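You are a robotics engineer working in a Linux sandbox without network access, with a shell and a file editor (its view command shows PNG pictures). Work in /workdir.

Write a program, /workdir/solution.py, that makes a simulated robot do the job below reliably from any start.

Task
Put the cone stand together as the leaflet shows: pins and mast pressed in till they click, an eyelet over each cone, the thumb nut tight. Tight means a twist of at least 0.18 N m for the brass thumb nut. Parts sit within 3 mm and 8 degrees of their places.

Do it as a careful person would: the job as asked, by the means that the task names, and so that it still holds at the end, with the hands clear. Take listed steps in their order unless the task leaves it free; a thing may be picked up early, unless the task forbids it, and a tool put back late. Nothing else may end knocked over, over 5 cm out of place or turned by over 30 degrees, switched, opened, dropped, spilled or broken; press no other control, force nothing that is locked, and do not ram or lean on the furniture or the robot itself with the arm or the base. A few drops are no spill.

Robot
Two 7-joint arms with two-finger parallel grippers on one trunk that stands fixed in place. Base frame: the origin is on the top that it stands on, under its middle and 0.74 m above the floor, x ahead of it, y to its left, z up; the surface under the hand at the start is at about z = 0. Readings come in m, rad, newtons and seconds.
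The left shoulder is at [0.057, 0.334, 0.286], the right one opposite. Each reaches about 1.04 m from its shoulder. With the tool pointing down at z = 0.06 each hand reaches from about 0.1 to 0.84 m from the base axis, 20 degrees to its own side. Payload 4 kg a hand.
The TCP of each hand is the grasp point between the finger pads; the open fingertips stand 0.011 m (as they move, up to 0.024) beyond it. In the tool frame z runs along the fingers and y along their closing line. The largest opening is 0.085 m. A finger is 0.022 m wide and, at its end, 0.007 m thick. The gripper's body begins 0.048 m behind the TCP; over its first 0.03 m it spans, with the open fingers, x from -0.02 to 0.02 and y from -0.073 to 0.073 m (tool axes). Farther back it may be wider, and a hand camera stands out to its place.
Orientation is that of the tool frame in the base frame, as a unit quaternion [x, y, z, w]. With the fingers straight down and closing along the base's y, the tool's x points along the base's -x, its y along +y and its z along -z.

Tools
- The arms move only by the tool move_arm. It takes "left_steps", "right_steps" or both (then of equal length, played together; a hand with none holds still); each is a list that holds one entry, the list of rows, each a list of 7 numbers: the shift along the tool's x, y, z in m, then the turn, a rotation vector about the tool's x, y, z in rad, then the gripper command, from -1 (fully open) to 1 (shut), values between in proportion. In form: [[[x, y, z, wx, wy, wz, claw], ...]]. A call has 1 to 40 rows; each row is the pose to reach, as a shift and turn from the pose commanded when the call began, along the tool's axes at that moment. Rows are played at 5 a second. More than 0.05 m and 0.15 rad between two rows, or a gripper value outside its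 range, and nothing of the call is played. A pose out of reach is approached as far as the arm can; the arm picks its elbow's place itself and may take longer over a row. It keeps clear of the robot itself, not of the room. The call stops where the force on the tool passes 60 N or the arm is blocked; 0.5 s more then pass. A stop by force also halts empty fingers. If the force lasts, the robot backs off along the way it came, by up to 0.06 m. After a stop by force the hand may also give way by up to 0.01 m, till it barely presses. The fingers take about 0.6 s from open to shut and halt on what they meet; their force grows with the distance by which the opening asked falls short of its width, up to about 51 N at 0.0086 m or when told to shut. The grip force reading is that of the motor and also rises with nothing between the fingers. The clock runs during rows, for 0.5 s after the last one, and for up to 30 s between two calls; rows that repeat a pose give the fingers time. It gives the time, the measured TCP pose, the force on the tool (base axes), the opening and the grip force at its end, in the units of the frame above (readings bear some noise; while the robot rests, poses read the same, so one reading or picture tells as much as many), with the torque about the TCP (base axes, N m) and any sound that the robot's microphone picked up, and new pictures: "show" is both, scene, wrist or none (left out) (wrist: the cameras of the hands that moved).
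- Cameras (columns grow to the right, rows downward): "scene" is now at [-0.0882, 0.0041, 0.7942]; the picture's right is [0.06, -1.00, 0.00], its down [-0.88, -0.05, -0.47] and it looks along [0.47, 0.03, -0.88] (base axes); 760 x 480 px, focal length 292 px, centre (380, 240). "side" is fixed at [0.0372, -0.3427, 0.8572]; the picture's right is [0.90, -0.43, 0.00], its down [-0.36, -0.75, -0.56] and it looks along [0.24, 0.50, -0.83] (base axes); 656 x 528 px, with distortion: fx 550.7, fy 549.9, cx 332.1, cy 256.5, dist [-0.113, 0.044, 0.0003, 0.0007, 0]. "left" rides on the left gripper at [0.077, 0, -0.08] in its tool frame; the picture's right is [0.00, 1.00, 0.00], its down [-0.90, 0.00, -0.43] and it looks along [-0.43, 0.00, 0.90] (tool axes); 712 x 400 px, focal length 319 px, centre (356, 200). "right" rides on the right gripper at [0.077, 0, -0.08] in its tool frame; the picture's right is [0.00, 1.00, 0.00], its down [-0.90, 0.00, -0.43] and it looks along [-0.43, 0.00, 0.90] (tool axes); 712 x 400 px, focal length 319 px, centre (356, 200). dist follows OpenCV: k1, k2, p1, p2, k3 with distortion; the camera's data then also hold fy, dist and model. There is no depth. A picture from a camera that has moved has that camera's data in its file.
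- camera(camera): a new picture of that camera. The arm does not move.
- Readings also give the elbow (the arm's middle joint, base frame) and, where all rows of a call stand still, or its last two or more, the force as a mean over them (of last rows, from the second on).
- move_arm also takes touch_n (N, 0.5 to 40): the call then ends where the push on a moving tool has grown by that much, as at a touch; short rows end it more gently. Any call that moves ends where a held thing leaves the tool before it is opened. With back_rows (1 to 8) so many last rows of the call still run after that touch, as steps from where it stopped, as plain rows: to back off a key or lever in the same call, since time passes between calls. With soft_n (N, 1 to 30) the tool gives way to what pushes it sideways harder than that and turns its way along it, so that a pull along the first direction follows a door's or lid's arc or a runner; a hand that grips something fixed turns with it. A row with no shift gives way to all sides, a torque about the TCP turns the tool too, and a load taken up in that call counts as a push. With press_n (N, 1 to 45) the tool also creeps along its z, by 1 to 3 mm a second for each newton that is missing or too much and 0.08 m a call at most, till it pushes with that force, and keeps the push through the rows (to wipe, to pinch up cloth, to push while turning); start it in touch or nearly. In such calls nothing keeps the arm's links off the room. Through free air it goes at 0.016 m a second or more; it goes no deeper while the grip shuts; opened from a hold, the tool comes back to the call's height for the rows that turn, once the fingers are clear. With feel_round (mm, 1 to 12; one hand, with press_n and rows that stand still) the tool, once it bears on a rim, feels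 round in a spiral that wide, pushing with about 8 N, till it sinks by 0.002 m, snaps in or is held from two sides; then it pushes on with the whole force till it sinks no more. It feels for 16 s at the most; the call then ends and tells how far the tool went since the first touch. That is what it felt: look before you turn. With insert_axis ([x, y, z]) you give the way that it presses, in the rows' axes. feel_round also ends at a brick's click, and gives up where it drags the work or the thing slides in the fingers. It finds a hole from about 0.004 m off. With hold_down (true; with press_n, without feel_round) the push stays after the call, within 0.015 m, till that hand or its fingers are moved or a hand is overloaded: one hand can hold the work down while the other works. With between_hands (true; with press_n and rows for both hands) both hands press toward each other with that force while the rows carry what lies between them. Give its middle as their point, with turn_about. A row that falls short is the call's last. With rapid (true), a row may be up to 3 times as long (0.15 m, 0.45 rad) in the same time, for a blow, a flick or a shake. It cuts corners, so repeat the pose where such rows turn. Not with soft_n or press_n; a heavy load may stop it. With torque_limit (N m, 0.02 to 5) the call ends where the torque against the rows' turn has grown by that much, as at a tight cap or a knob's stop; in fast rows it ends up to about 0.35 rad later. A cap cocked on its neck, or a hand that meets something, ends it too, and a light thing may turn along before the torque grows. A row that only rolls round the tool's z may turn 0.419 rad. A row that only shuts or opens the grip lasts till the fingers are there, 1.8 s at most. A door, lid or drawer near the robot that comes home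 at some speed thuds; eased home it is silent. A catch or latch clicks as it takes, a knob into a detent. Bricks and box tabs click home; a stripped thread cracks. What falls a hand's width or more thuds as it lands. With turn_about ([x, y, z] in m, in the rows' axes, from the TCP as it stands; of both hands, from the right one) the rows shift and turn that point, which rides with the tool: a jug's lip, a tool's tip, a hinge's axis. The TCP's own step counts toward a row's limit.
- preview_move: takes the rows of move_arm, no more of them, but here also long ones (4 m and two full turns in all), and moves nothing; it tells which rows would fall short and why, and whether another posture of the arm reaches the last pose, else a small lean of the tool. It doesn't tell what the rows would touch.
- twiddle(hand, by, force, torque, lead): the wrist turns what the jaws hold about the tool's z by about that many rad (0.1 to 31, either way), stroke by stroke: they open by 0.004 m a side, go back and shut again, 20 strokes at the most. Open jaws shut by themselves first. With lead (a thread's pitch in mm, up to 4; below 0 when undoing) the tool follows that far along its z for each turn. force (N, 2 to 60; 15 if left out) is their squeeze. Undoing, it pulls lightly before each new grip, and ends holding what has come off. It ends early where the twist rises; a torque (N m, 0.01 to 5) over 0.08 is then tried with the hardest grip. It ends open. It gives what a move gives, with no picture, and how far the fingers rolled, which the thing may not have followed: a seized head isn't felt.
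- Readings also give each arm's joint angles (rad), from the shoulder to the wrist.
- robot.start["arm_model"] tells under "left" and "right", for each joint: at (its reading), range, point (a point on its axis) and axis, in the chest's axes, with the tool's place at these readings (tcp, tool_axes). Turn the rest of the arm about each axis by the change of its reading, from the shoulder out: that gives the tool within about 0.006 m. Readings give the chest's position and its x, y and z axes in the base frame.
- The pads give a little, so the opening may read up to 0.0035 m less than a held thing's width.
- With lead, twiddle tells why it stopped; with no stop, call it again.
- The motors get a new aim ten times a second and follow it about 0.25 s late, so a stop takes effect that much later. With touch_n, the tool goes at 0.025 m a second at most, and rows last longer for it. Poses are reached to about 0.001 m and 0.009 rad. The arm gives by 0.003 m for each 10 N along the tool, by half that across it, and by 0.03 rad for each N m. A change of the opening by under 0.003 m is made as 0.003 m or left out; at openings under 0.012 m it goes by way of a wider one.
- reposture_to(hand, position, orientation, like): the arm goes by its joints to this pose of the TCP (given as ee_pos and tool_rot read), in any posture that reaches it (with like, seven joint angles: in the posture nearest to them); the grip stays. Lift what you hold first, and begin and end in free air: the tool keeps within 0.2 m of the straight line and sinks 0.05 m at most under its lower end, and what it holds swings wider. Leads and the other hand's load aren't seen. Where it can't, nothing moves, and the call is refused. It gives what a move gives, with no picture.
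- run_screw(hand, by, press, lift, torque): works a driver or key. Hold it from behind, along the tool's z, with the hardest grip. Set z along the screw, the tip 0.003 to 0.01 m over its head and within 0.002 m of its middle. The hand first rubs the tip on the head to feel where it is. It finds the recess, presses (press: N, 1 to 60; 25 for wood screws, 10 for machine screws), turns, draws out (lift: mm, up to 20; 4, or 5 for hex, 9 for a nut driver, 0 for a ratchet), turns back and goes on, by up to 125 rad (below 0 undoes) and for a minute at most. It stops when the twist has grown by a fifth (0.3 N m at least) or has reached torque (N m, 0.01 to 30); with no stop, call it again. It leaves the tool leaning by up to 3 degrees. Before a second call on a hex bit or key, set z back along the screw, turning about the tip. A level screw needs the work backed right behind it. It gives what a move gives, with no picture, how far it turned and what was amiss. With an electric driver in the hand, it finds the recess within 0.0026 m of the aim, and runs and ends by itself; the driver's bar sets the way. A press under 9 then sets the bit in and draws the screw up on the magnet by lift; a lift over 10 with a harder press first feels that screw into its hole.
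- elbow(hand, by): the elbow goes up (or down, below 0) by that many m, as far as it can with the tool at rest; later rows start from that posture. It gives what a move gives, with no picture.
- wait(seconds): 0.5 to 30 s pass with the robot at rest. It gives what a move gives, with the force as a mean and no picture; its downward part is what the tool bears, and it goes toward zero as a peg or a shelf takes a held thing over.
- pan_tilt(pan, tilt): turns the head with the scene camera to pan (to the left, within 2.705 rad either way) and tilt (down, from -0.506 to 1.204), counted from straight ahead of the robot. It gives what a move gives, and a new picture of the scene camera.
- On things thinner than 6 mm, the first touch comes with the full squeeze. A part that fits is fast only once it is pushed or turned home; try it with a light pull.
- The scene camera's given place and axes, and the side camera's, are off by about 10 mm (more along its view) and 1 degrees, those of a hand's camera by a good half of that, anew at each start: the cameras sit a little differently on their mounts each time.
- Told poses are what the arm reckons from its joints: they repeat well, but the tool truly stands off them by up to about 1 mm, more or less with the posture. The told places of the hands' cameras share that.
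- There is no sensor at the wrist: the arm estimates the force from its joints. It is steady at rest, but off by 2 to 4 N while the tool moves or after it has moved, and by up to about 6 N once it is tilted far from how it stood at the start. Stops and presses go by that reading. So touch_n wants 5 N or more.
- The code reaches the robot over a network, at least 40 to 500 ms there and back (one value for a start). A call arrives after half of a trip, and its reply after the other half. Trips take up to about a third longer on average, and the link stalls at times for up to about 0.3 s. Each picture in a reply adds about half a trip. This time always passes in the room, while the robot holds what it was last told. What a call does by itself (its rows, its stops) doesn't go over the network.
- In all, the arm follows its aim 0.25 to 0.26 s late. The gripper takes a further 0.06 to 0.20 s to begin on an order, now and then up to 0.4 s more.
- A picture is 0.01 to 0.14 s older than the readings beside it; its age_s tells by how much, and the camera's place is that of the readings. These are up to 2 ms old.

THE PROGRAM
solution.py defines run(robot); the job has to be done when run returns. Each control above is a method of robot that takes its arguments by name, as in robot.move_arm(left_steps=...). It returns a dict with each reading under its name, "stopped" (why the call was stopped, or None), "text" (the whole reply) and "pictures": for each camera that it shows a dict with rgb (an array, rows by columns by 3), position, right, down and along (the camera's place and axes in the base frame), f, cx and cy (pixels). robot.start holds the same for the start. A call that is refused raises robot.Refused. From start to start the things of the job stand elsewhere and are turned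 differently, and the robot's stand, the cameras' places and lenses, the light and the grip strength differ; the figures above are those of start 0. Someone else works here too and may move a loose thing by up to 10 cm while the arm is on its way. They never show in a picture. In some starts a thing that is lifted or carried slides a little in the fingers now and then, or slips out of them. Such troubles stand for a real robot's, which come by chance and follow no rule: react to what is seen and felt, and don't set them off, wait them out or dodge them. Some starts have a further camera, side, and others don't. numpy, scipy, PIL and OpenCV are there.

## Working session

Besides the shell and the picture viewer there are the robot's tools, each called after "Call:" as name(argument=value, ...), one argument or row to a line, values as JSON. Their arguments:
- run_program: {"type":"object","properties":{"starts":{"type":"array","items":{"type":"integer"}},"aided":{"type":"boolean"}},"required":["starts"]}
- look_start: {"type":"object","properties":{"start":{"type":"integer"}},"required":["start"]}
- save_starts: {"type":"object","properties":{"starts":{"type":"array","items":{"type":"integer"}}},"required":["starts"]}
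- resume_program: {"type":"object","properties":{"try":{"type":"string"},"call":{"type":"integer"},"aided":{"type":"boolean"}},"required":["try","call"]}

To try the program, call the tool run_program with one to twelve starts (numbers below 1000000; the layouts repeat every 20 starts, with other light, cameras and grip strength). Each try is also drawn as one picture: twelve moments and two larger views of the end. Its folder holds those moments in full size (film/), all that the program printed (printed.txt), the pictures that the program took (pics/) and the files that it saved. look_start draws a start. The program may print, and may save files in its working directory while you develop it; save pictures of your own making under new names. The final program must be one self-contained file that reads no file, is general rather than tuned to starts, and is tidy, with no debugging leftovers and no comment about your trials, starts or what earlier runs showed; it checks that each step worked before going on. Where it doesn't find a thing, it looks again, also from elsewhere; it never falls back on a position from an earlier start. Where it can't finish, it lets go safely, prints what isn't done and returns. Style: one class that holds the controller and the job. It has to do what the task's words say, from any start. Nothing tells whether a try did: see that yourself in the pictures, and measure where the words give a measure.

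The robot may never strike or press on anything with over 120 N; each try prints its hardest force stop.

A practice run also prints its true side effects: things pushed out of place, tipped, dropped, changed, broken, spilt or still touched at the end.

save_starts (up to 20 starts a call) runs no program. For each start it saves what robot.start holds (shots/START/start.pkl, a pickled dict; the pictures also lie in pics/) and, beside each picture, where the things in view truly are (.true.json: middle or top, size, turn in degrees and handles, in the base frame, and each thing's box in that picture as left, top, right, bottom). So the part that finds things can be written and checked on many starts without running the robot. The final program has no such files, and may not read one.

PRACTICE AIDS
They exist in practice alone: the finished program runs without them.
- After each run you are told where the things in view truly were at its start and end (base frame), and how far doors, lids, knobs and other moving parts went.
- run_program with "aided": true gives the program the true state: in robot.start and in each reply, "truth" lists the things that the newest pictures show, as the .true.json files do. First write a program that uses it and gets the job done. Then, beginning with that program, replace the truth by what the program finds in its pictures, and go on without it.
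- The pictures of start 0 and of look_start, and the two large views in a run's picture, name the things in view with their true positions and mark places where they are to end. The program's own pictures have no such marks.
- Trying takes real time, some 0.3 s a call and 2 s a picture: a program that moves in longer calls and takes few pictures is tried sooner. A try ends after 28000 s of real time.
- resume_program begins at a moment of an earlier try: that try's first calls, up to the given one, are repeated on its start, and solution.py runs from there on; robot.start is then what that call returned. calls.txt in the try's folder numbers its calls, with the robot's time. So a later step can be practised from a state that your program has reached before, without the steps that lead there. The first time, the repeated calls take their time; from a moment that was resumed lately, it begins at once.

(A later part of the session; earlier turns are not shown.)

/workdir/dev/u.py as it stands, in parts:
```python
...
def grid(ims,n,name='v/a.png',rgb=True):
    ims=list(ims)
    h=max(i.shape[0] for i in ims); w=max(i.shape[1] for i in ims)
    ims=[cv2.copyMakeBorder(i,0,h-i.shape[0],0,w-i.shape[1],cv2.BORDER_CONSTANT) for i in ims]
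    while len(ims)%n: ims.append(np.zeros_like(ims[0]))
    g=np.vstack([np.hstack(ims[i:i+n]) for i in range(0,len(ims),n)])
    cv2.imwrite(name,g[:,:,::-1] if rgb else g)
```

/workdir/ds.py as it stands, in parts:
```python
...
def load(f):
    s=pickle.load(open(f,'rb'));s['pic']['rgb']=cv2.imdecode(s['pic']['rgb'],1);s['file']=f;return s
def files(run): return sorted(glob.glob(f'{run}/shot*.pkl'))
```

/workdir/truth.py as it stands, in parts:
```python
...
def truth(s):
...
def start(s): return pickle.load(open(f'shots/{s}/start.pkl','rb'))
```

```bash
cd /workdir && cat dev/b_edge.py dev/meas.py c1.py ds.py truth.py dev/u.py; ls runs; ls runs/010_start2 | head -80
```

```text
# ---------------------------------------------------------------- pictures

def make_view(picture):
    """A picture with its camera. `told` is the camera's pose as given, `pose` as corrected."""
    rgb = np.ascontiguousarray(picture["rgb"], np.uint8)
    told = np.eye(4)
    axes = np.column_stack([picture["right"], picture["down"], picture["along"]])
    told[:3, :3] = Rotation.from_matrix(axes).as_matrix()
    told[:3, 3] = picture["position"]
    centre = np.array([picture["cx"], picture["cy"]]) - 0.5
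    light = np.log(cv2.GaussianBlur(rgb.astype(np.float32), (0, 0), 0.6) + 12)
    red, green, blue = cv2.split(light)
    tone = cv2.merge([0.3 * red + 0.5 * green + 0.2 * blue, 1.2 * (red - green), 0.7 * (green - blue)])
    return Rec(rgb=rgb, tone=tone, told=told, pose=told, f=picture["f"], centre=centre,
               size=np.array(rgb.shape[1::-1]), screens=[])


def project(view, points):
    local = (np.asarray(points) - view.pose[:3, 3]) @ view.pose[:3, :3]
    return view.centre + view.f * local[..., :2] / np.maximum(local[..., 2:], 1e-4)


def cast(view, pixels, height):
    """Where the rays through these pixels meet the level of that height."""
    flat = (np.asarray(pixels, float) - view.centre) / view.f
    rays = np.concatenate([flat, np.ones_like(flat[..., :1])], -1) @ view.pose[:3, :3].T
    eye = view.pose[:3, 3]
    return eye + rays * ((height - eye[2]) / np.minimum(rays[..., 2:], -1e-3))


def sample(image, pixels):
    spots = np.asarray(pixels, np.float32)
    rows = np.resize(spots, (-(-spots.size // 2048), 1024, 2))
    out = cv2.remap(image, rows, None, cv2.INTER_LINEAR, borderMode=cv2.BORDER_REPLICATE)
    out = out.reshape((-1,) + image.shape[2:])[:spots.size // 2]
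    return out.reshape(spots.shape[:-1] + image.shape[2:])


def in_sight(view, points, skip=None, border=4):
    """Which points lie in the picture, with no known body before them."""
    pixels = project(view, points)
    seen = ((pixels > border) & (pixels < view.size - 1 - border)).all(1)
    for name, body, pose, margin in view.screens:
        if name != skip and seen.any():
            back = inverse(pose)
            seen[seen] = ~hidden(carry(back, points[seen]), carry(back, view.pose[:3, 3]), body, margin)
    return seen


def visible_edges(view, body, pose, name=None):
    eye = carry(inverse(pose), view.pose[:3, 3])
    edges = body.edges
    sight = unit(eye - edges[:, :3])
    first, second = (sight * edges[:, 6:9]).sum(1) > 0, (sight * edges[:, 9:12]).sum(1) > 0
    index = np.flatnonzero(np.where(edges[:, 13] > 0, first | second, first != second))
    index = index[~hidden(edges[index, :3], eye, body)]
    return index[in_sight(view, carry(pose, edges[index, :3]), name)]


def edge_pixels(view, edges, pose):
    """Where edge samples show, and the direction across each."""
    pixels = project(view, carry(pose, edges[:, :3]))
    along = unit(project(view, carry(pose, edges[:, :3] + 0.2 * MM * edges[:, 3:6])) - pixels)
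    return pixels, along[:, ::-1] * [1, -1]


def match_edges(view, body, pose, reach, name=None):
    """For each visible edge sample, the picture's edge within `reach` pixels across it."""
    index = visible_edges(view, body, pose, name)
    if len(index) < 8:
        return None
    pixels, across = edge_pixels(view, body.edges[index], pose)
    along = across[:, ::-1] * [1, -1]
    steps = np.arange(-reach - 1.5, reach + 1.6, 0.5)
    line = pixels[:, None] + steps[:, None] * across[:, None]
    profile = sum(sample(view.tone, line + side * along[:, None]) for side in (-1, 0, 1)) / 3
    slope = norm(profile[:, 4:] - profile[:, :-4])
    steps = steps[3:-3]
    before, here, after = slope[:, :-2], slope[:, 1:-1], slope[:, 2:]
    peaks = (here >= before) & (here > after)
    merit = peaks * np.sqrt(here) * np.exp(-0.5 * (steps / reach) ** 2)
    rows, best = np.arange(len(index)), merit.argmax(1)
    a, b, c = before[rows, best], here[rows, best], after[rows, best]
    offset = steps[best] + np.clip(0.25 * (a - c) / np.minimum(a - 2 * b + c, -1e-6), -0.25, 0.25)
    strength = peaks[rows, best] * np.clip((b - 0.03) / 0.12, 0, 1)
    return Rec(view=view, index=index, points=body.edges[index, :3], across=across,
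               found=pixels + offset[:, None] * across, strength=strength, trust=body.edges[index, 12])


def edge_errors(match, pose):
    """Distances of the model from the found edges in pixels, and how they change with a
    shift and turn of the part (base axes) and of the camera (its own axes)."""
    view = match.view
    points = carry(pose, match.points)
    local = (points - view.pose[:3, 3]) @ view.pose[:3, :3]
    flat = local[:, :2] / local[:, 2:]
    error = ((view.centre + view.f * flat - match.found) * match.across).sum(1)
    by_local = view.f / local[:, 2:] * np.c_[match.across, -(match.across * flat).sum(1)]
    by_point = by_local @ view.pose[:3, :3].T
    by_part = np.c_[by_point, np.cross(points - pose[:3, 3], by_point)]
    return error, by_part, -np.c_[by_local, np.cross(local, by_local)]


def edge_weights(match, error, reach):
    return match.trust * match.strength / (1 + (error / max(0.5, reach / 3)) ** 2)


def nudged(pose, step):
    out = frame(turn=step[3:]) @ pose
    out[:3, 3] = pose[:3, 3] + step[:3]
    return out
exec(open('/workdir/dev/a_geom.py').read()+open('/workdir/dev/b_edge.py').read())
from dev.u import *
from scipy.optimize import least_squares
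def fingers(w):
    w=w*500
    return shape(*[piece(oblong(24,16,y=s*(w+7)),-50,26) for s in(1,-1)],*[piece(oblong(40,60,y=s*(w+28)),-60,-12) for s in(1,-1)])
def toolpose(read,h):
    T=np.eye(4);T[:3,:3]=Rotation.from_quat(read[h+'_tool_rot']).as_matrix();T[:3,3]=read[h+'_ee_pos'];return T
def mkview(s):
    v=make_view(s['pic']);h=s['hand'];v.hand=h
    v.screens=[('hand',fingers(s['read'][h+'_width']),toolpose(s['read'],h),3*MM)]
    v.tool=toolpose(s['read'],h)
    return v
def draw(v,items,z=3,pad=15):
    im=cv2.resize(v.rgb,None,fx=z,fy=z,interpolation=cv2.INTER_CUBIC);al=[]
    for body,pose in items:
        i=visible_edges(v,body,pose);p=project(v,carry(pose,body.edges[i,:3]));al.append(p)
        for q in (p+.5)*z-.5: cv2.circle(im,(int(q[0]*16),int(q[1]*16)),14,(0,255,255),-1,cv2.LINE_AA,4)
    al=np.vstack(al)
    if len(al)==0: return im[:10,:10]
    a=np.maximum(al.min(0)-pad,0).astype(int)*z;b=(al.max(0)+pad).astype(int)*z
    return im[a[1]:b[1],a[0]:b[0]]
def bundle(views,objs,mount,free_mount=True,reaches=(8,5,3,2,1.5,1.5),verbose=True):
    """objs: dict name -> Rec(make, par(dict), free(list), pose, dof(list), views(list of idx)); mount: dict hand->6vec"""
    hands=sorted({v.hand for v in views}) if free_mount else []
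    for reach in reaches:
        for v in views: v.pose=v.told@frame(mount[v.hand][:3],mount[v.hand][3:])
        cols=[];J=[];r=[];W=[]
        off={};n=0
        for h in hands: off[h]=n;n+=6
        for k,o in objs.items(): off[k]=n;n+=len(o.dof)+(len(o.free) if reach<=3 else 0)
        for k,o in objs.items():
            body=o.make(**o.par);fr=o.free if reach<=3 else []
            dE=[]
            for p in fr:
                e=o.make(**{**o.par,p:o.par[p]+1e-5}).edges
                if e.shape!=body.edges.shape: e=body.edges
                dE.append((e[:,:3]-body.edges[:,:3])/1e-5)
            o.rms=[]
            for i in o.views:
                m=match_edges(views[i],body,o.pose,reach)
                if m is None: continue
                e,a,b=edge_errors(m,o.pose);w=edge_weights(m,e,reach)
                j=np.zeros((len(e),n))
                if hands: j[:,off[views[i].hand]:off[views[i].hand]+6]=b
                j[:,off[k]:off[k]+len(o.dof)]=a[:,o.dof]
                for q,d in enumerate(dE): j[:,off[k]+len(o.dof)+q]=((d[m.index]@o.pose[:3,:3].T)*a[:,:3]).sum(1)
                J.append(j);r.append(e);W.append(w);o.rms.append(round(float(np.sqrt((w*e*e).sum()/w.sum())),2))
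        J=np.vstack(J);r=np.concatenate(r);W=np.concatenate(W)
        H=J.T@(J*W[:,None]);H+=np.eye(n)*2
        x=-np.linalg.solve(H,J.T@(W*r));sd=np.sqrt(np.diag(np.linalg.inv(H)))
        for h in hands: mount[h]=mount[h]+x[off[h]:off[h]+6]
        for k,o in objs.items():
            s=np.zeros(6);s[o.dof]=x[off[k]:off[k]+len(o.dof)];o.pose=nudged(o.pose,s)
            if reach<=3:
                for q,p in enumerate(o.free): o.par[p]+=x[off[k]+len(o.dof)+q]
    for v in views: v.pose=v.told@frame(mount[v.hand][:3],mount[v.hand][3:])
    if verbose:
        for h in hands: print(h,(mount[h][:3]*1e3).round(2),np.degrees(mount[h][3:]).round(2))
        for k,o in objs.items(): print(k,(o.pose[:3,3]*1e3).round(2),round(np.degrees(heading(o.pose)),2),{p:round(float(o.par[p]),2) for p in o.free},o.rms)
def mk_base(L=170,W=110,c=18,h=9,sx=55,sr=11,sz=21,hr=4.2,hz=20,q=22,qz=35,qh=12.5):
    return shape(piece(oblong(L,W,corner=c),0,h,trust=(.3,0,1),step=4),
      *[p for x in(-sx,sx) for p in(piece(ring(sr,x),h,sz,trust=(.2,.2,.5)),mouth(ring(hr,x,20),hz))],
      piece(oblong(q,q),h,qz,trust=(.2,.2,.5)),mouth(oblong(qh,qh),qz))
def mk_bar(sx=55,er=8,ez=9,hr=2.8,hz=8.2,aw=12,az=7,q=20,qz=9,qh=8.5):
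    return shape(piece(oblong(2*sx-8,aw),0,az,trust=(.5,0,1)),piece(oblong(q,q),0,qz,trust=(.5,.5,1)),mouth(oblong(qh,qh),qz),
      *[p for x in(-sx,sx) for p in(piece(ring(er,x),0,ez,trust=(.2,.2,1)),mouth(ring(hr,x,16),hz))])
def mk_cone(fr=21,fz=4,r0=18.5,r1=15,z1=55,r2=12,z2=60,tr=10,tz=66,hr=4.5):
    return shape(piece(ring(fr),0,fz,trust=(.5,0,.5)),piece(ring(r0),fz,z1,ring(r1),trust=(1,1,.5)),piece(ring(r1),z1,z2,ring(r2)),piece(ring(tr),z2,tz,trust=(1,1,1)),mouth(ring(hr),tz))
def mk_nut(r=12.3,z0=6,z1=16,tr=11.3,tz=17,hr=3):
    return shape(piece(ring(r),z0,z1,trust=(.3,.5,0)),piece(ring(r),z1,tz,ring(tr),trust=(0,0,1)),mouth(ring(hr,0,16),tz))
exec(open('/workdir/dev/a_geom.py').read()+open('/workdir/dev/b_edge.py').read())
from truth import *
from dev.u import grid
def relative(rgb):
    light=np.log(cv2.GaussianBlur(rgb.astype(np.float32),(0,0),0.8)+8)
    r,g,b=cv2.split(light);tone=cv2.merge([g*.5+r*.3+b*.2,r-g,g-b])
    small=cv2.resize(tone,None,fx=.125,fy=.125,interpolation=cv2.INTER_AREA)
    green=small[...,2]*.6-small[...,1]
    ok=(small[...,0]>np.percentile(small[...,0],75)-.9)&(small[...,2]<np.median(small[...,2])+.25)
    anchor=np.percentile(green[ok],85)
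    ref=np.median(small[ok&(abs(green-anchor)<.03)],0)
    loc=np.broadcast_to(ref,small.shape)
    for sg in (10,5):
        d=(small-loc)/[.45,.045,.05]
        w=np.exp(-.5*(d*d).sum(2)).astype(np.float32)
        loc=(cv2.GaussianBlur(small*w[...,None],(0,0),sg)+.01*loc)/(cv2.GaussianBlur(w,(0,0),sg)[...,None]+.01)
    return tone-cv2.resize(loc.astype(np.float32),tone.shape[1::-1])
if __name__=='__main__':
  out=[]
  for s in (0,1,3,4,5,8,11,13,16):
    d=start(s)
    for c in ('scene','right'):
        x=relative(d['pictures'][c]['rgb'])
        im=np.clip(128+np.stack([x[...,1]*300,x[...,0]*100,-x[...,2]*300],-1),0,255).astype(np.uint8)
        out.append(cv2.resize(im,(475,290),interpolation=cv2.INTER_AREA))
  grid(out,4)
  st={}
  for s in range(20):
    d=start(s);T=truth(s)
    for c in ('scene','right','left'):
        v=make_view(d['pictures'][c]);x=relative(v.rgb)
        seen={tuple(t['centre']) for t in json.load(open(f'shots/{s}/pics/000_{c}.true.json'))['things']}
        for k,loc in (('red',[0,0,.03]),('gold',[0,0,.03]),('nut',[0,0,.012]),('base',[.0,.03,.01]),('base',[.0,-.03,.01]),('block',[.027,.0,.032]),('leaf',[0,-.02,.133]),('leaf',[.05,-.05,.08]),('bar',[.025,0,.008]),('pin',[0,0,.035])):
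            if k not in T or tuple(T[k][0]['centre']) not in seen: continue
            t=T[k][0];p=project(v,carry(upright([*t['centre'][:2],0],np.radians(t['yaw'])),loc)).astype(int)
            r=14 if k in('red','gold','nut','bar','pin') else 5
            if (p<r).any() or (p>v.size-r).any(): continue
            w=x[p[1]-r:p[1]+r,p[0]-r:p[0]+r].reshape(-1,3)
            key={'red':-w[:,1],'gold':-w[:,2],'nut':-w[:,2],'bar':w[:,0],'pin':w[:,0]}.get(k)
            if key is not None: w=w[np.argsort(key)[:25 if c=='scene' else 90]]
            st.setdefault((k,c=='scene'),[]).append(np.median(w,0))
  np.set_printoptions(precision=2,suppress=True)
  for k,v in sorted(st.items()): print(k,len(v),*np.percentile(v,[5,50,95],axis=0).T)
"""Saved pictures of runs."""
import glob,pickle,cv2,numpy as np
def load(f):
    s=pickle.load(open(f,'rb'));s['pic']['rgb']=cv2.imdecode(s['pic']['rgb'],1);s['file']=f;return s
def files(run): return sorted(glob.glob(f'{run}/shot*.pkl'))
import json,glob,pickle
import numpy as np
SH={'cone stand base':'base','red thread cone':'red','gold thread cone':'gold','thread guide bar':'bar','brass thumb nut':'nut','parts block':'block','cone stand leaflet':'leaf','square mast':'mast','spool pin':'pin'}
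def truth(s):
    T={}
    for f in glob.glob(f'shots/{s}/pics/*.true.json'):
        for t in json.load(open(f))['things']:
            T[(t['name'],tuple(t['centre']))]=t
    out={}
    for k in sorted(T):
        out.setdefault(SH.get(k[0],'other'),[]).append(T[k])
    return out
def start(s): return pickle.load(open(f'shots/{s}/start.pkl','rb'))
import cv2,numpy as np,glob,pickle,os
def shots(run):
    return [pickle.load(open(f,'rb')) for f in sorted(glob.glob(f'{run}/shot*.pkl'))]
def crop(im,u,v,r,z):
    im=cv2.copyMakeBorder(im,r,r,r,r,cv2.BORDER_CONSTANT)
    return cv2.resize(im[v:v+2*r,u:u+2*r],None,fx=z,fy=z,interpolation=cv2.INTER_CUBIC)
def grid(ims,n,name='v/a.png',rgb=True):
    ims=list(ims)
    h=max(i.shape[0] for i in ims); w=max(i.shape[1] for i in ims)
    ims=[cv2.copyMakeBorder(i,0,h-i.shape[0],0,w-i.shape[1],cv2.BORDER_CONSTANT) for i in ims]
    while len(ims)%n: ims.append(np.zeros_like(ims[0]))
    g=np.vstack([np.hstack(ims[i:i+n]) for i in range(0,len(ims),n)])
    cv2.imwrite(name,g[:,:,::-1] if rgb else g)
002_start3
003_start3
004_start3
005_start3
006_start3
007_start3
008_start3
009_start0
009_start1
010_start10
010_start2
010_start4
010_start5
010_start6
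010_start7
010_start8
010_start9
calls.txt
film
film.png
log.txt
pics
printed.txt
shot001.pkl
shot002.pkl
shot003.pkl
shot004.pkl
shot005.pkl
shot006.pkl
shot007.pkl
shot008.pkl
shot009.pkl
shot010.pkl
shot011.pkl
shot012.pkl
shot013.pkl
shot014.pkl
shot015.pkl
shot016.pkl
shot017.pkl
shot018.pkl
shot019.pkl
shot020.pkl
shot021.pkl
shot022.pkl
shot023.pkl
shot024.pkl
shot025.pkl
shot026.pkl
shot027.pkl
shot028.pkl
shot029.pkl
shot030.pkl
shot031.pkl
shot032.pkl
shot033.pkl
shot034.pkl
shot035.pkl
shot036.pkl
shot037.pkl
shot038.pkl
shot039.pkl
shot040.pkl
shot041.pkl
shot042.pkl
shot043.pkl
solution.py
start.pkl
```

```bash
cd /workdir && cat fake.py lg.sh; python3 -c "
from truth import *
import json
for t in truth(0): print(t)
" 2>&1 | cut -c1-260 | head -40
```

```text
"""Kinematic stand-in for the robot, to try the planner on the saved layouts."""
import sys,time
src=open('solution.py').read()
exec(src[:src.index('import pickle, sys, time, traceback')])
from truth import truth,start
class Refused(Exception): pass
class Fake:
    Refused=Refused
    def __init__(s,n,rng=None):
        s.start=dict(start(n));s.T=[dict(t) for k,v in truth(n).items() for t in v]
        s.start['truth']=s.T;s.st=dict(s.start);s.arms={h:make_arm(s.start,h) for h in HANDS};s.t=0;s.job=None;s.log=[]
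    def set(s,h,pose,q):
        s.st[h+'_ee_pos']=pose[:3,3].tolist();s.st[h+'_tool_rot']=Rotation.from_matrix(pose[:3,:3]).as_quat().tolist();s.st[h+'_joint angles']=list(q)
    def rep(s,**k):
        s.st['time']=round(s.t);return {**s.st,'text':'','stopped':None,**k}
    def camera(s,camera): return dict(pictures={camera:None},truth=s.T)
    def reposture_to(s,hand,position,orientation,like):
        s.t+=1+3*np.abs(np.array(like)-s.st[hand+'_joint angles']).max()
        s.set(hand,frame(position,Rotation.from_quat(orientation).as_rotvec()),like);s.log.append((hand[0],round(position[2],2)));return s.rep()
    def move_arm(s,left_steps=None,right_steps=None,**k):
        h='left' if left_steps else 'right';rows=(left_steps or right_steps)[0];r=rows[-1];s.t+=.5+.2*len(rows)
        pose=s.job.tool(h)@frame(r[:3],r[3:6]);q0=np.array(s.st[h+'_joint angles'])
        q,ok=solve(s.arms[h],pose[None],q0[2],q0)
        if ok[0]: s.set(h,pose,q[0])
        s.st[h+'_width']=(1-r[6])/2*.085 if r[6]<1 else s.want
        return s.rep()
class J(ConeStandJob):
    def choose_grasp(s,name):
        p=super().choose_grasp(name);s.robot.want=STEPS[name].width;s.plan=p;return p
    def set_in(s,hand,name):
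        s.reach(hand,shifted(s.tool(hand),-s.height_over_seat(name)*UP));return True
    def screw_down(s,h): return 0
    def measure_load(s,n,v): pass
    def confirm(s,name,hand,heard):
        p=s.plan;s.out.append(f"{name.split()[0]}:{hand[0]} {p.cost:.1f}"+(f" sw{p.swivel}" if p.swivel else "")+(f" tilt{np.pi-lean(p.grip):.2f}" if lean(p.grip)<3.1 else ""))
import builtins
if __name__=='__main__':
  for n in map(int,sys.argv[1:]) if sys.argv[1:] else range(20):
    f=Fake(n)
    if not any(t['name']=='parts block' for t in f.T): f.T.append(dict(name='parts block',centre=[.38,.17,.016],yaw=-40,foot_top_z=[0,.032]))
    j=f.job=J(f);j.out=[];t=time.time();P=print;print=lambda *a,**k:None
    try: j.run()
    except RuntimeError as e: j.out.append('FAIL '+str(e))
    print=P;print(n,' | '.join(j.out),'t',round(f.t),'cpu',round(time.time()-t),'moves',len(f.log),'zmax',max(z for h,z in f.log) if f.log else None,flush=True)
#!/bin/bash
sed -E 's/_run_module_as_main\///; s/_run_code\///; s/ move_arm//; s/ cpu 0\.[0-9]//; s/fit\///; s/\/glide//; s/, /,/g' $1/log.txt
other
nut
base
leaf
gold
block
red
pin
mast
bar
```

```bash
cd /workdir && grep shot runs/010_start2/log.txt; python3 -c "
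from ds import *
from dev.u import *
fs=files('runs/010_start2')
grid([cv2.resize(load(f)['pic']['rgb'],(356,200),interpolation=cv2.INTER_AREA) for f in fs[:25]],5)
grid([cv2.resize(load(f)['pic']['rgb'],(356,200),interpolation=cv2.INTER_AREA) for f in fs[25:]],5,'v/b.png')
s=load(fs[5]);print(s['truth'][:3]);print(s['pic'].keys())
"
```

```text
3 cpu 0.0 shot 1 left pick/calibrate/look
5 cpu 0.0 shot 2 left pick/calibrate/look
7 cpu 0.0 shot 3 left pick/calibrate/look
9 cpu 0.0 shot 4 left pick/calibrate/look
12 cpu 0.0 shot 5 left pick/close_in/look
14 cpu 0.0 shot 6 left pick/close_in/look
20 cpu 0.0 shot 7 left line_up/look
22 cpu 0.0 shot 8 left line_up/look
31 cpu 0.0 shot 9 left confirm/look
34 cpu 0.0 shot 10 left pick/close_in/look
36 cpu 0.0 shot 11 left pick/close_in/look
43 cpu 0.0 shot 12 left line_up/look
45 cpu 0.0 shot 13 left line_up/look
55 cpu 0.0 shot 14 left confirm/look
58 cpu 0.0 shot 15 left pick/close_in/look
60 cpu 0.0 shot 16 left pick/close_in/look
66 cpu 0.0 shot 17 left line_up/look
68 cpu 0.0 shot 18 left line_up/look
75 cpu 0.0 shot 19 left confirm/look
79 cpu 0.0 shot 20 right pick/calibrate/look
81 cpu 0.0 shot 21 right pick/calibrate/look
83 cpu 0.0 shot 22 right pick/calibrate/look
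85 cpu 0.0 shot 23 right pick/calibrate/look
89 cpu 0.0 shot 24 right pick/close_in/look
91 cpu 0.0 shot 25 right pick/close_in/look
97 cpu 0.0 shot 26 right line_up/look
99 cpu 0.0 shot 27 right line_up/look
106 cpu 0.0 shot 28 right confirm/look
111 cpu 0.0 shot 29 left pick/close_in/look
113 cpu 0.0 shot 30 left pick/close_in/look
120 cpu 0.0 shot 31 left line_up/look
122 cpu 0.0 shot 32 left line_up/look
131 cpu 0.0 shot 33 left confirm/look
135 cpu 0.0 shot 34 left pick/close_in/look
137 cpu 0.0 shot 35 left pick/close_in/look
143 cpu 0.0 shot 36 left line_up/look
145 cpu 0.0 shot 37 left line_up/look
152 cpu 0.0 shot 38 left confirm/look
157 cpu 0.0 shot 39 left pick/close_in/look
159 cpu 0.0 shot 40 left pick/close_in/look
164 cpu 0.0 shot 41 left line_up/look
166 cpu 0.0 shot 42 left line_up/look
183 cpu 0.0 shot 43 left confirm/look
[{'name': 'cone stand base', 'centre': [0.203, 0.161, 0.018], 'size': [0.17, 0.11, 0.035], 'yaw': 130.0, 'tilt': 0, 'foot_top_z': [0.0, 0.035]}, {'name': 'red thread cone', 'centre': [0.343, 0.034, 0.033], 'size': [0.042, 0.041, 0.066], 'yaw': -15.0, 'tilt': 0, 'foot_top_z': [0.0, 0.066]}, {'name': 'gold thread cone', 'centre': [0.411, -0.215, 0.033], 'size': [0.042, 0.041, 0.066], 'yaw': -29.0, 'tilt': 0, 'foot_top_z': [0.0, 0.066]}]
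dict_keys(['position', 'right', 'down', 'along', 'f', 'cx', 'cy', 'age_s', 'rgb'])
```

View /workdir/v/a.png

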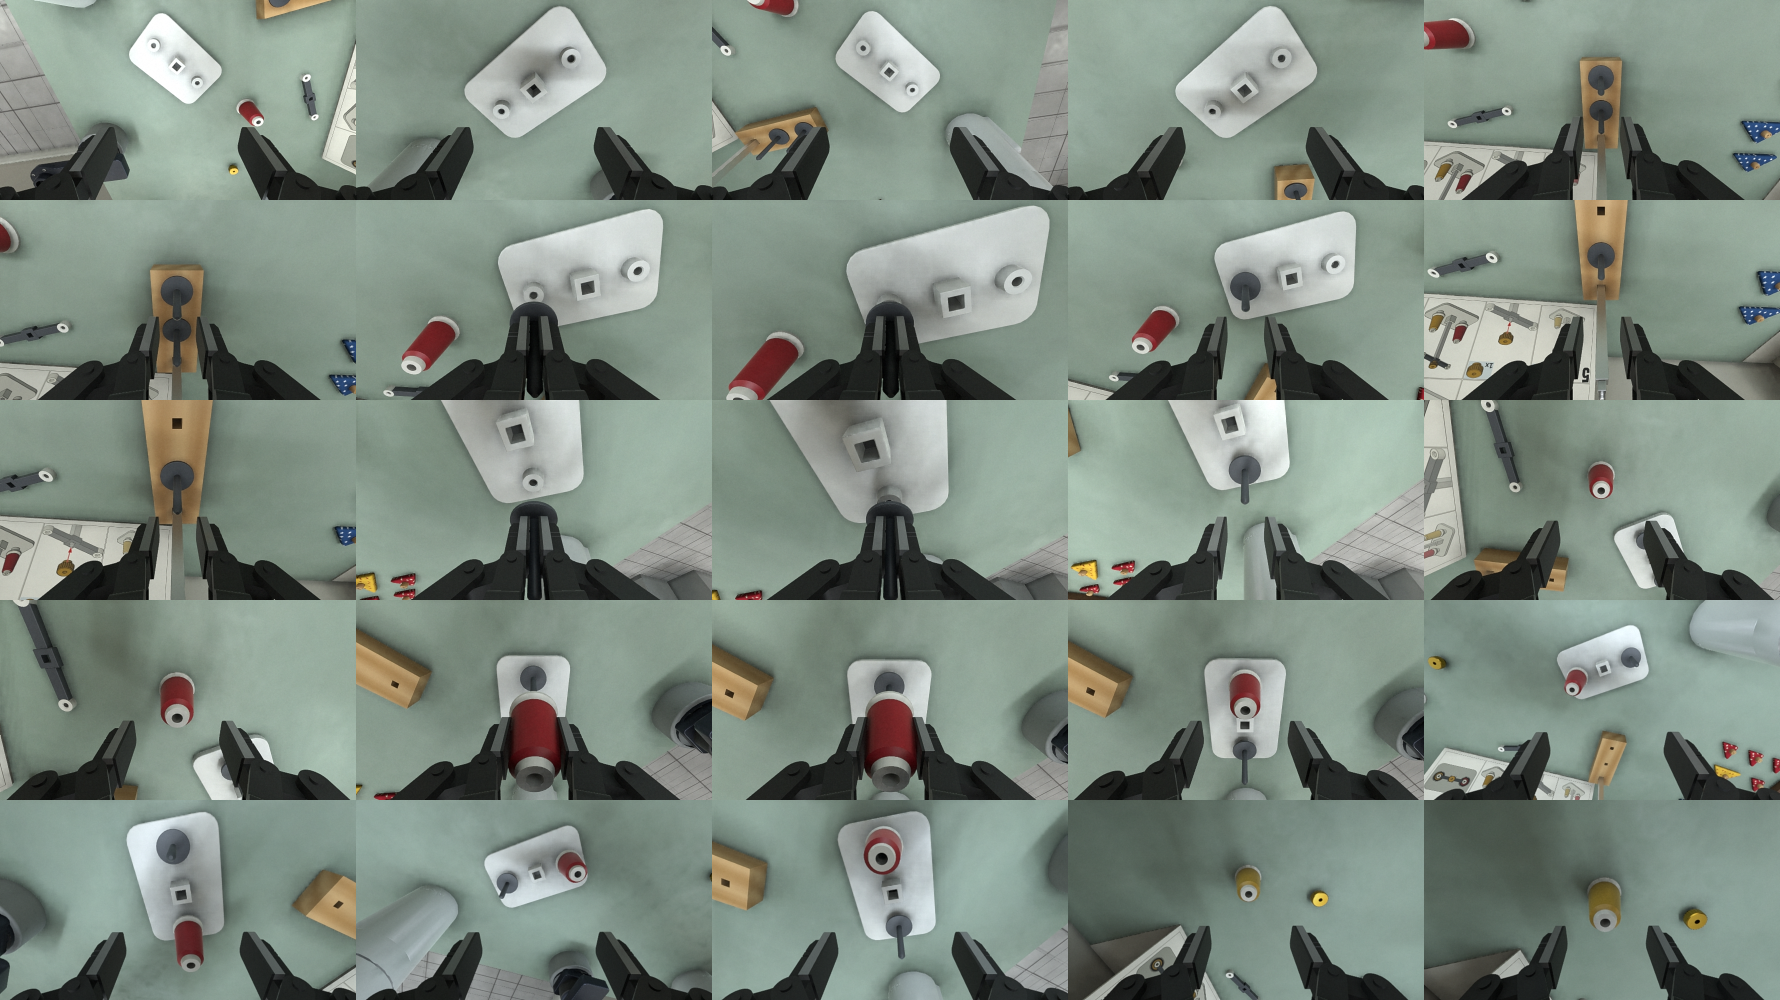

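View /workdir/v/b.png

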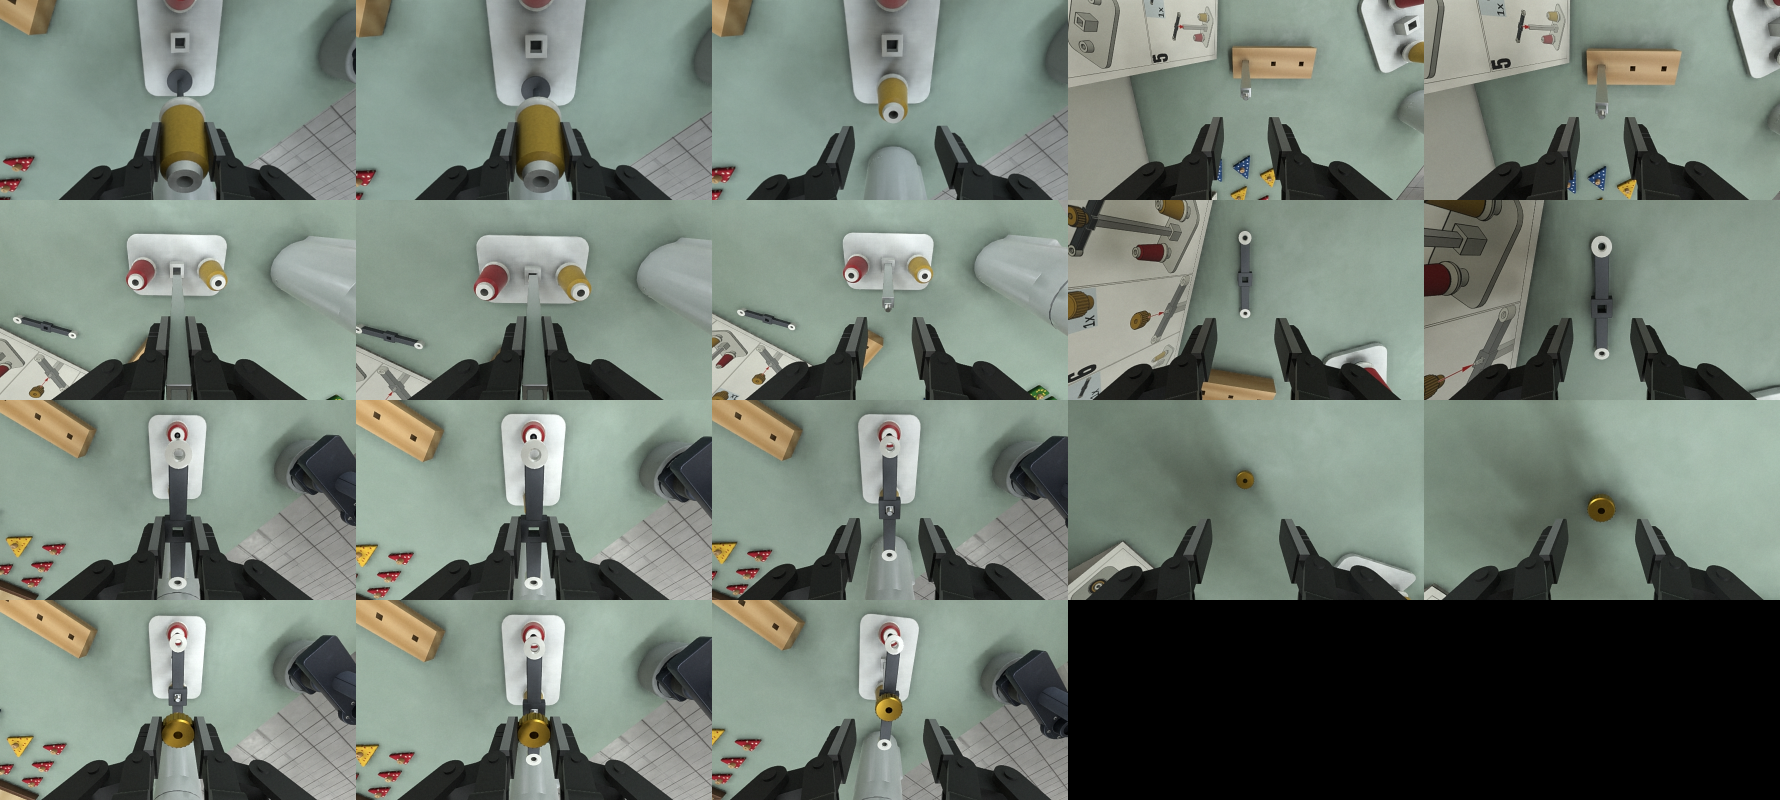

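```bash
cd /workdir && python3 -c "
from truth import *
from ds import *
from dev.u import *
grid([start(s)['pictures']['scene']['rgb'][:400,60:700] for s in (0,1,3,5,8,11,13,17,19)],3)
for r in ('009_start0','009_start1','010_start2','010_start4','010_start5','010_start8','010_start9','010_start10'):
    s=load(files('runs/'+r)[-1]);print(r,[(t['name'][-4:],t['centre'],t['yaw'],t['tilt']) for t in s['truth'] if t['name'][-3:] in('ase','bar','nut','ast')])
"
```

```text
009_start0 [('base', [0.241, 0.018, 0.018], -135.0, 0), (' bar', [0.241, 0.018, 0.186], -135.0, 0), ('mast', [0.241, 0.018, 0.104], -135.0, 0), (' nut', [0.241, 0.018, 0.199], -27.0, 0)]
009_start1 [('base', [0.282, 0.036, 0.018], 77.0, 0), (' bar', [0.282, 0.036, 0.186], 77.0, 0), ('mast', [0.282, 0.036, 0.104], 167.0, 0), (' nut', [0.282, 0.036, 0.199], 152.0, 0)]
010_start2 [('base', [0.203, 0.161, 0.018], 130.0, 0), (' bar', [0.203, 0.161, 0.186], -50.0, 0), ('mast', [0.203, 0.161, 0.104], -140.0, 0), (' nut', [0.203, 0.161, 0.199], -122.0, 0)]
010_start4 [('base', [0.328, 0.104, 0.018], -135.0, 0), (' bar', [0.327, 0.104, 0.186], -135.0, 0), ('mast', [0.328, 0.104, 0.104], -135.0, 0), (' nut', [0.328, 0.104, 0.199], -140.0, 0)]
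010_start5 [('base', [0.313, -0.356, 0.018], -90.0, 0), (' bar', [0.313, -0.356, 0.186], -90.0, 0), ('mast', [0.313, -0.356, 0.104], -90.0, 0), (' nut', [0.313, -0.356, 0.199], -104.0, 0)]
010_start8 [('base', [0.292, 0.191, 0.018], -5.0, 0), (' bar', [0.292, 0.191, 0.186], -5.0, 0), ('mast', [0.292, 0.191, 0.104], -95.0, 0), (' nut', [0.292, 0.191, 0.199], 1.0, 0)]
010_start9 [('base', [0.231, 0.009, 0.018], -135.0, 0), (' bar', [0.231, 0.009, 0.186], -135.0, 0), ('mast', [0.231, 0.009, 0.104], -45.0, 0), (' nut', [0.231, 0.009, 0.199], -140.0, 0)]
010_start10 [('base', [0.236, 0.072, 0.018], 119.0, 0), (' bar', [0.236, 0.072, 0.186], -61.0, 0), ('mast', [0.236, 0.072, 0.104], -151.0, 0), (' nut', [0.236, 0.072, 0.199], 166.0, 0)]
```

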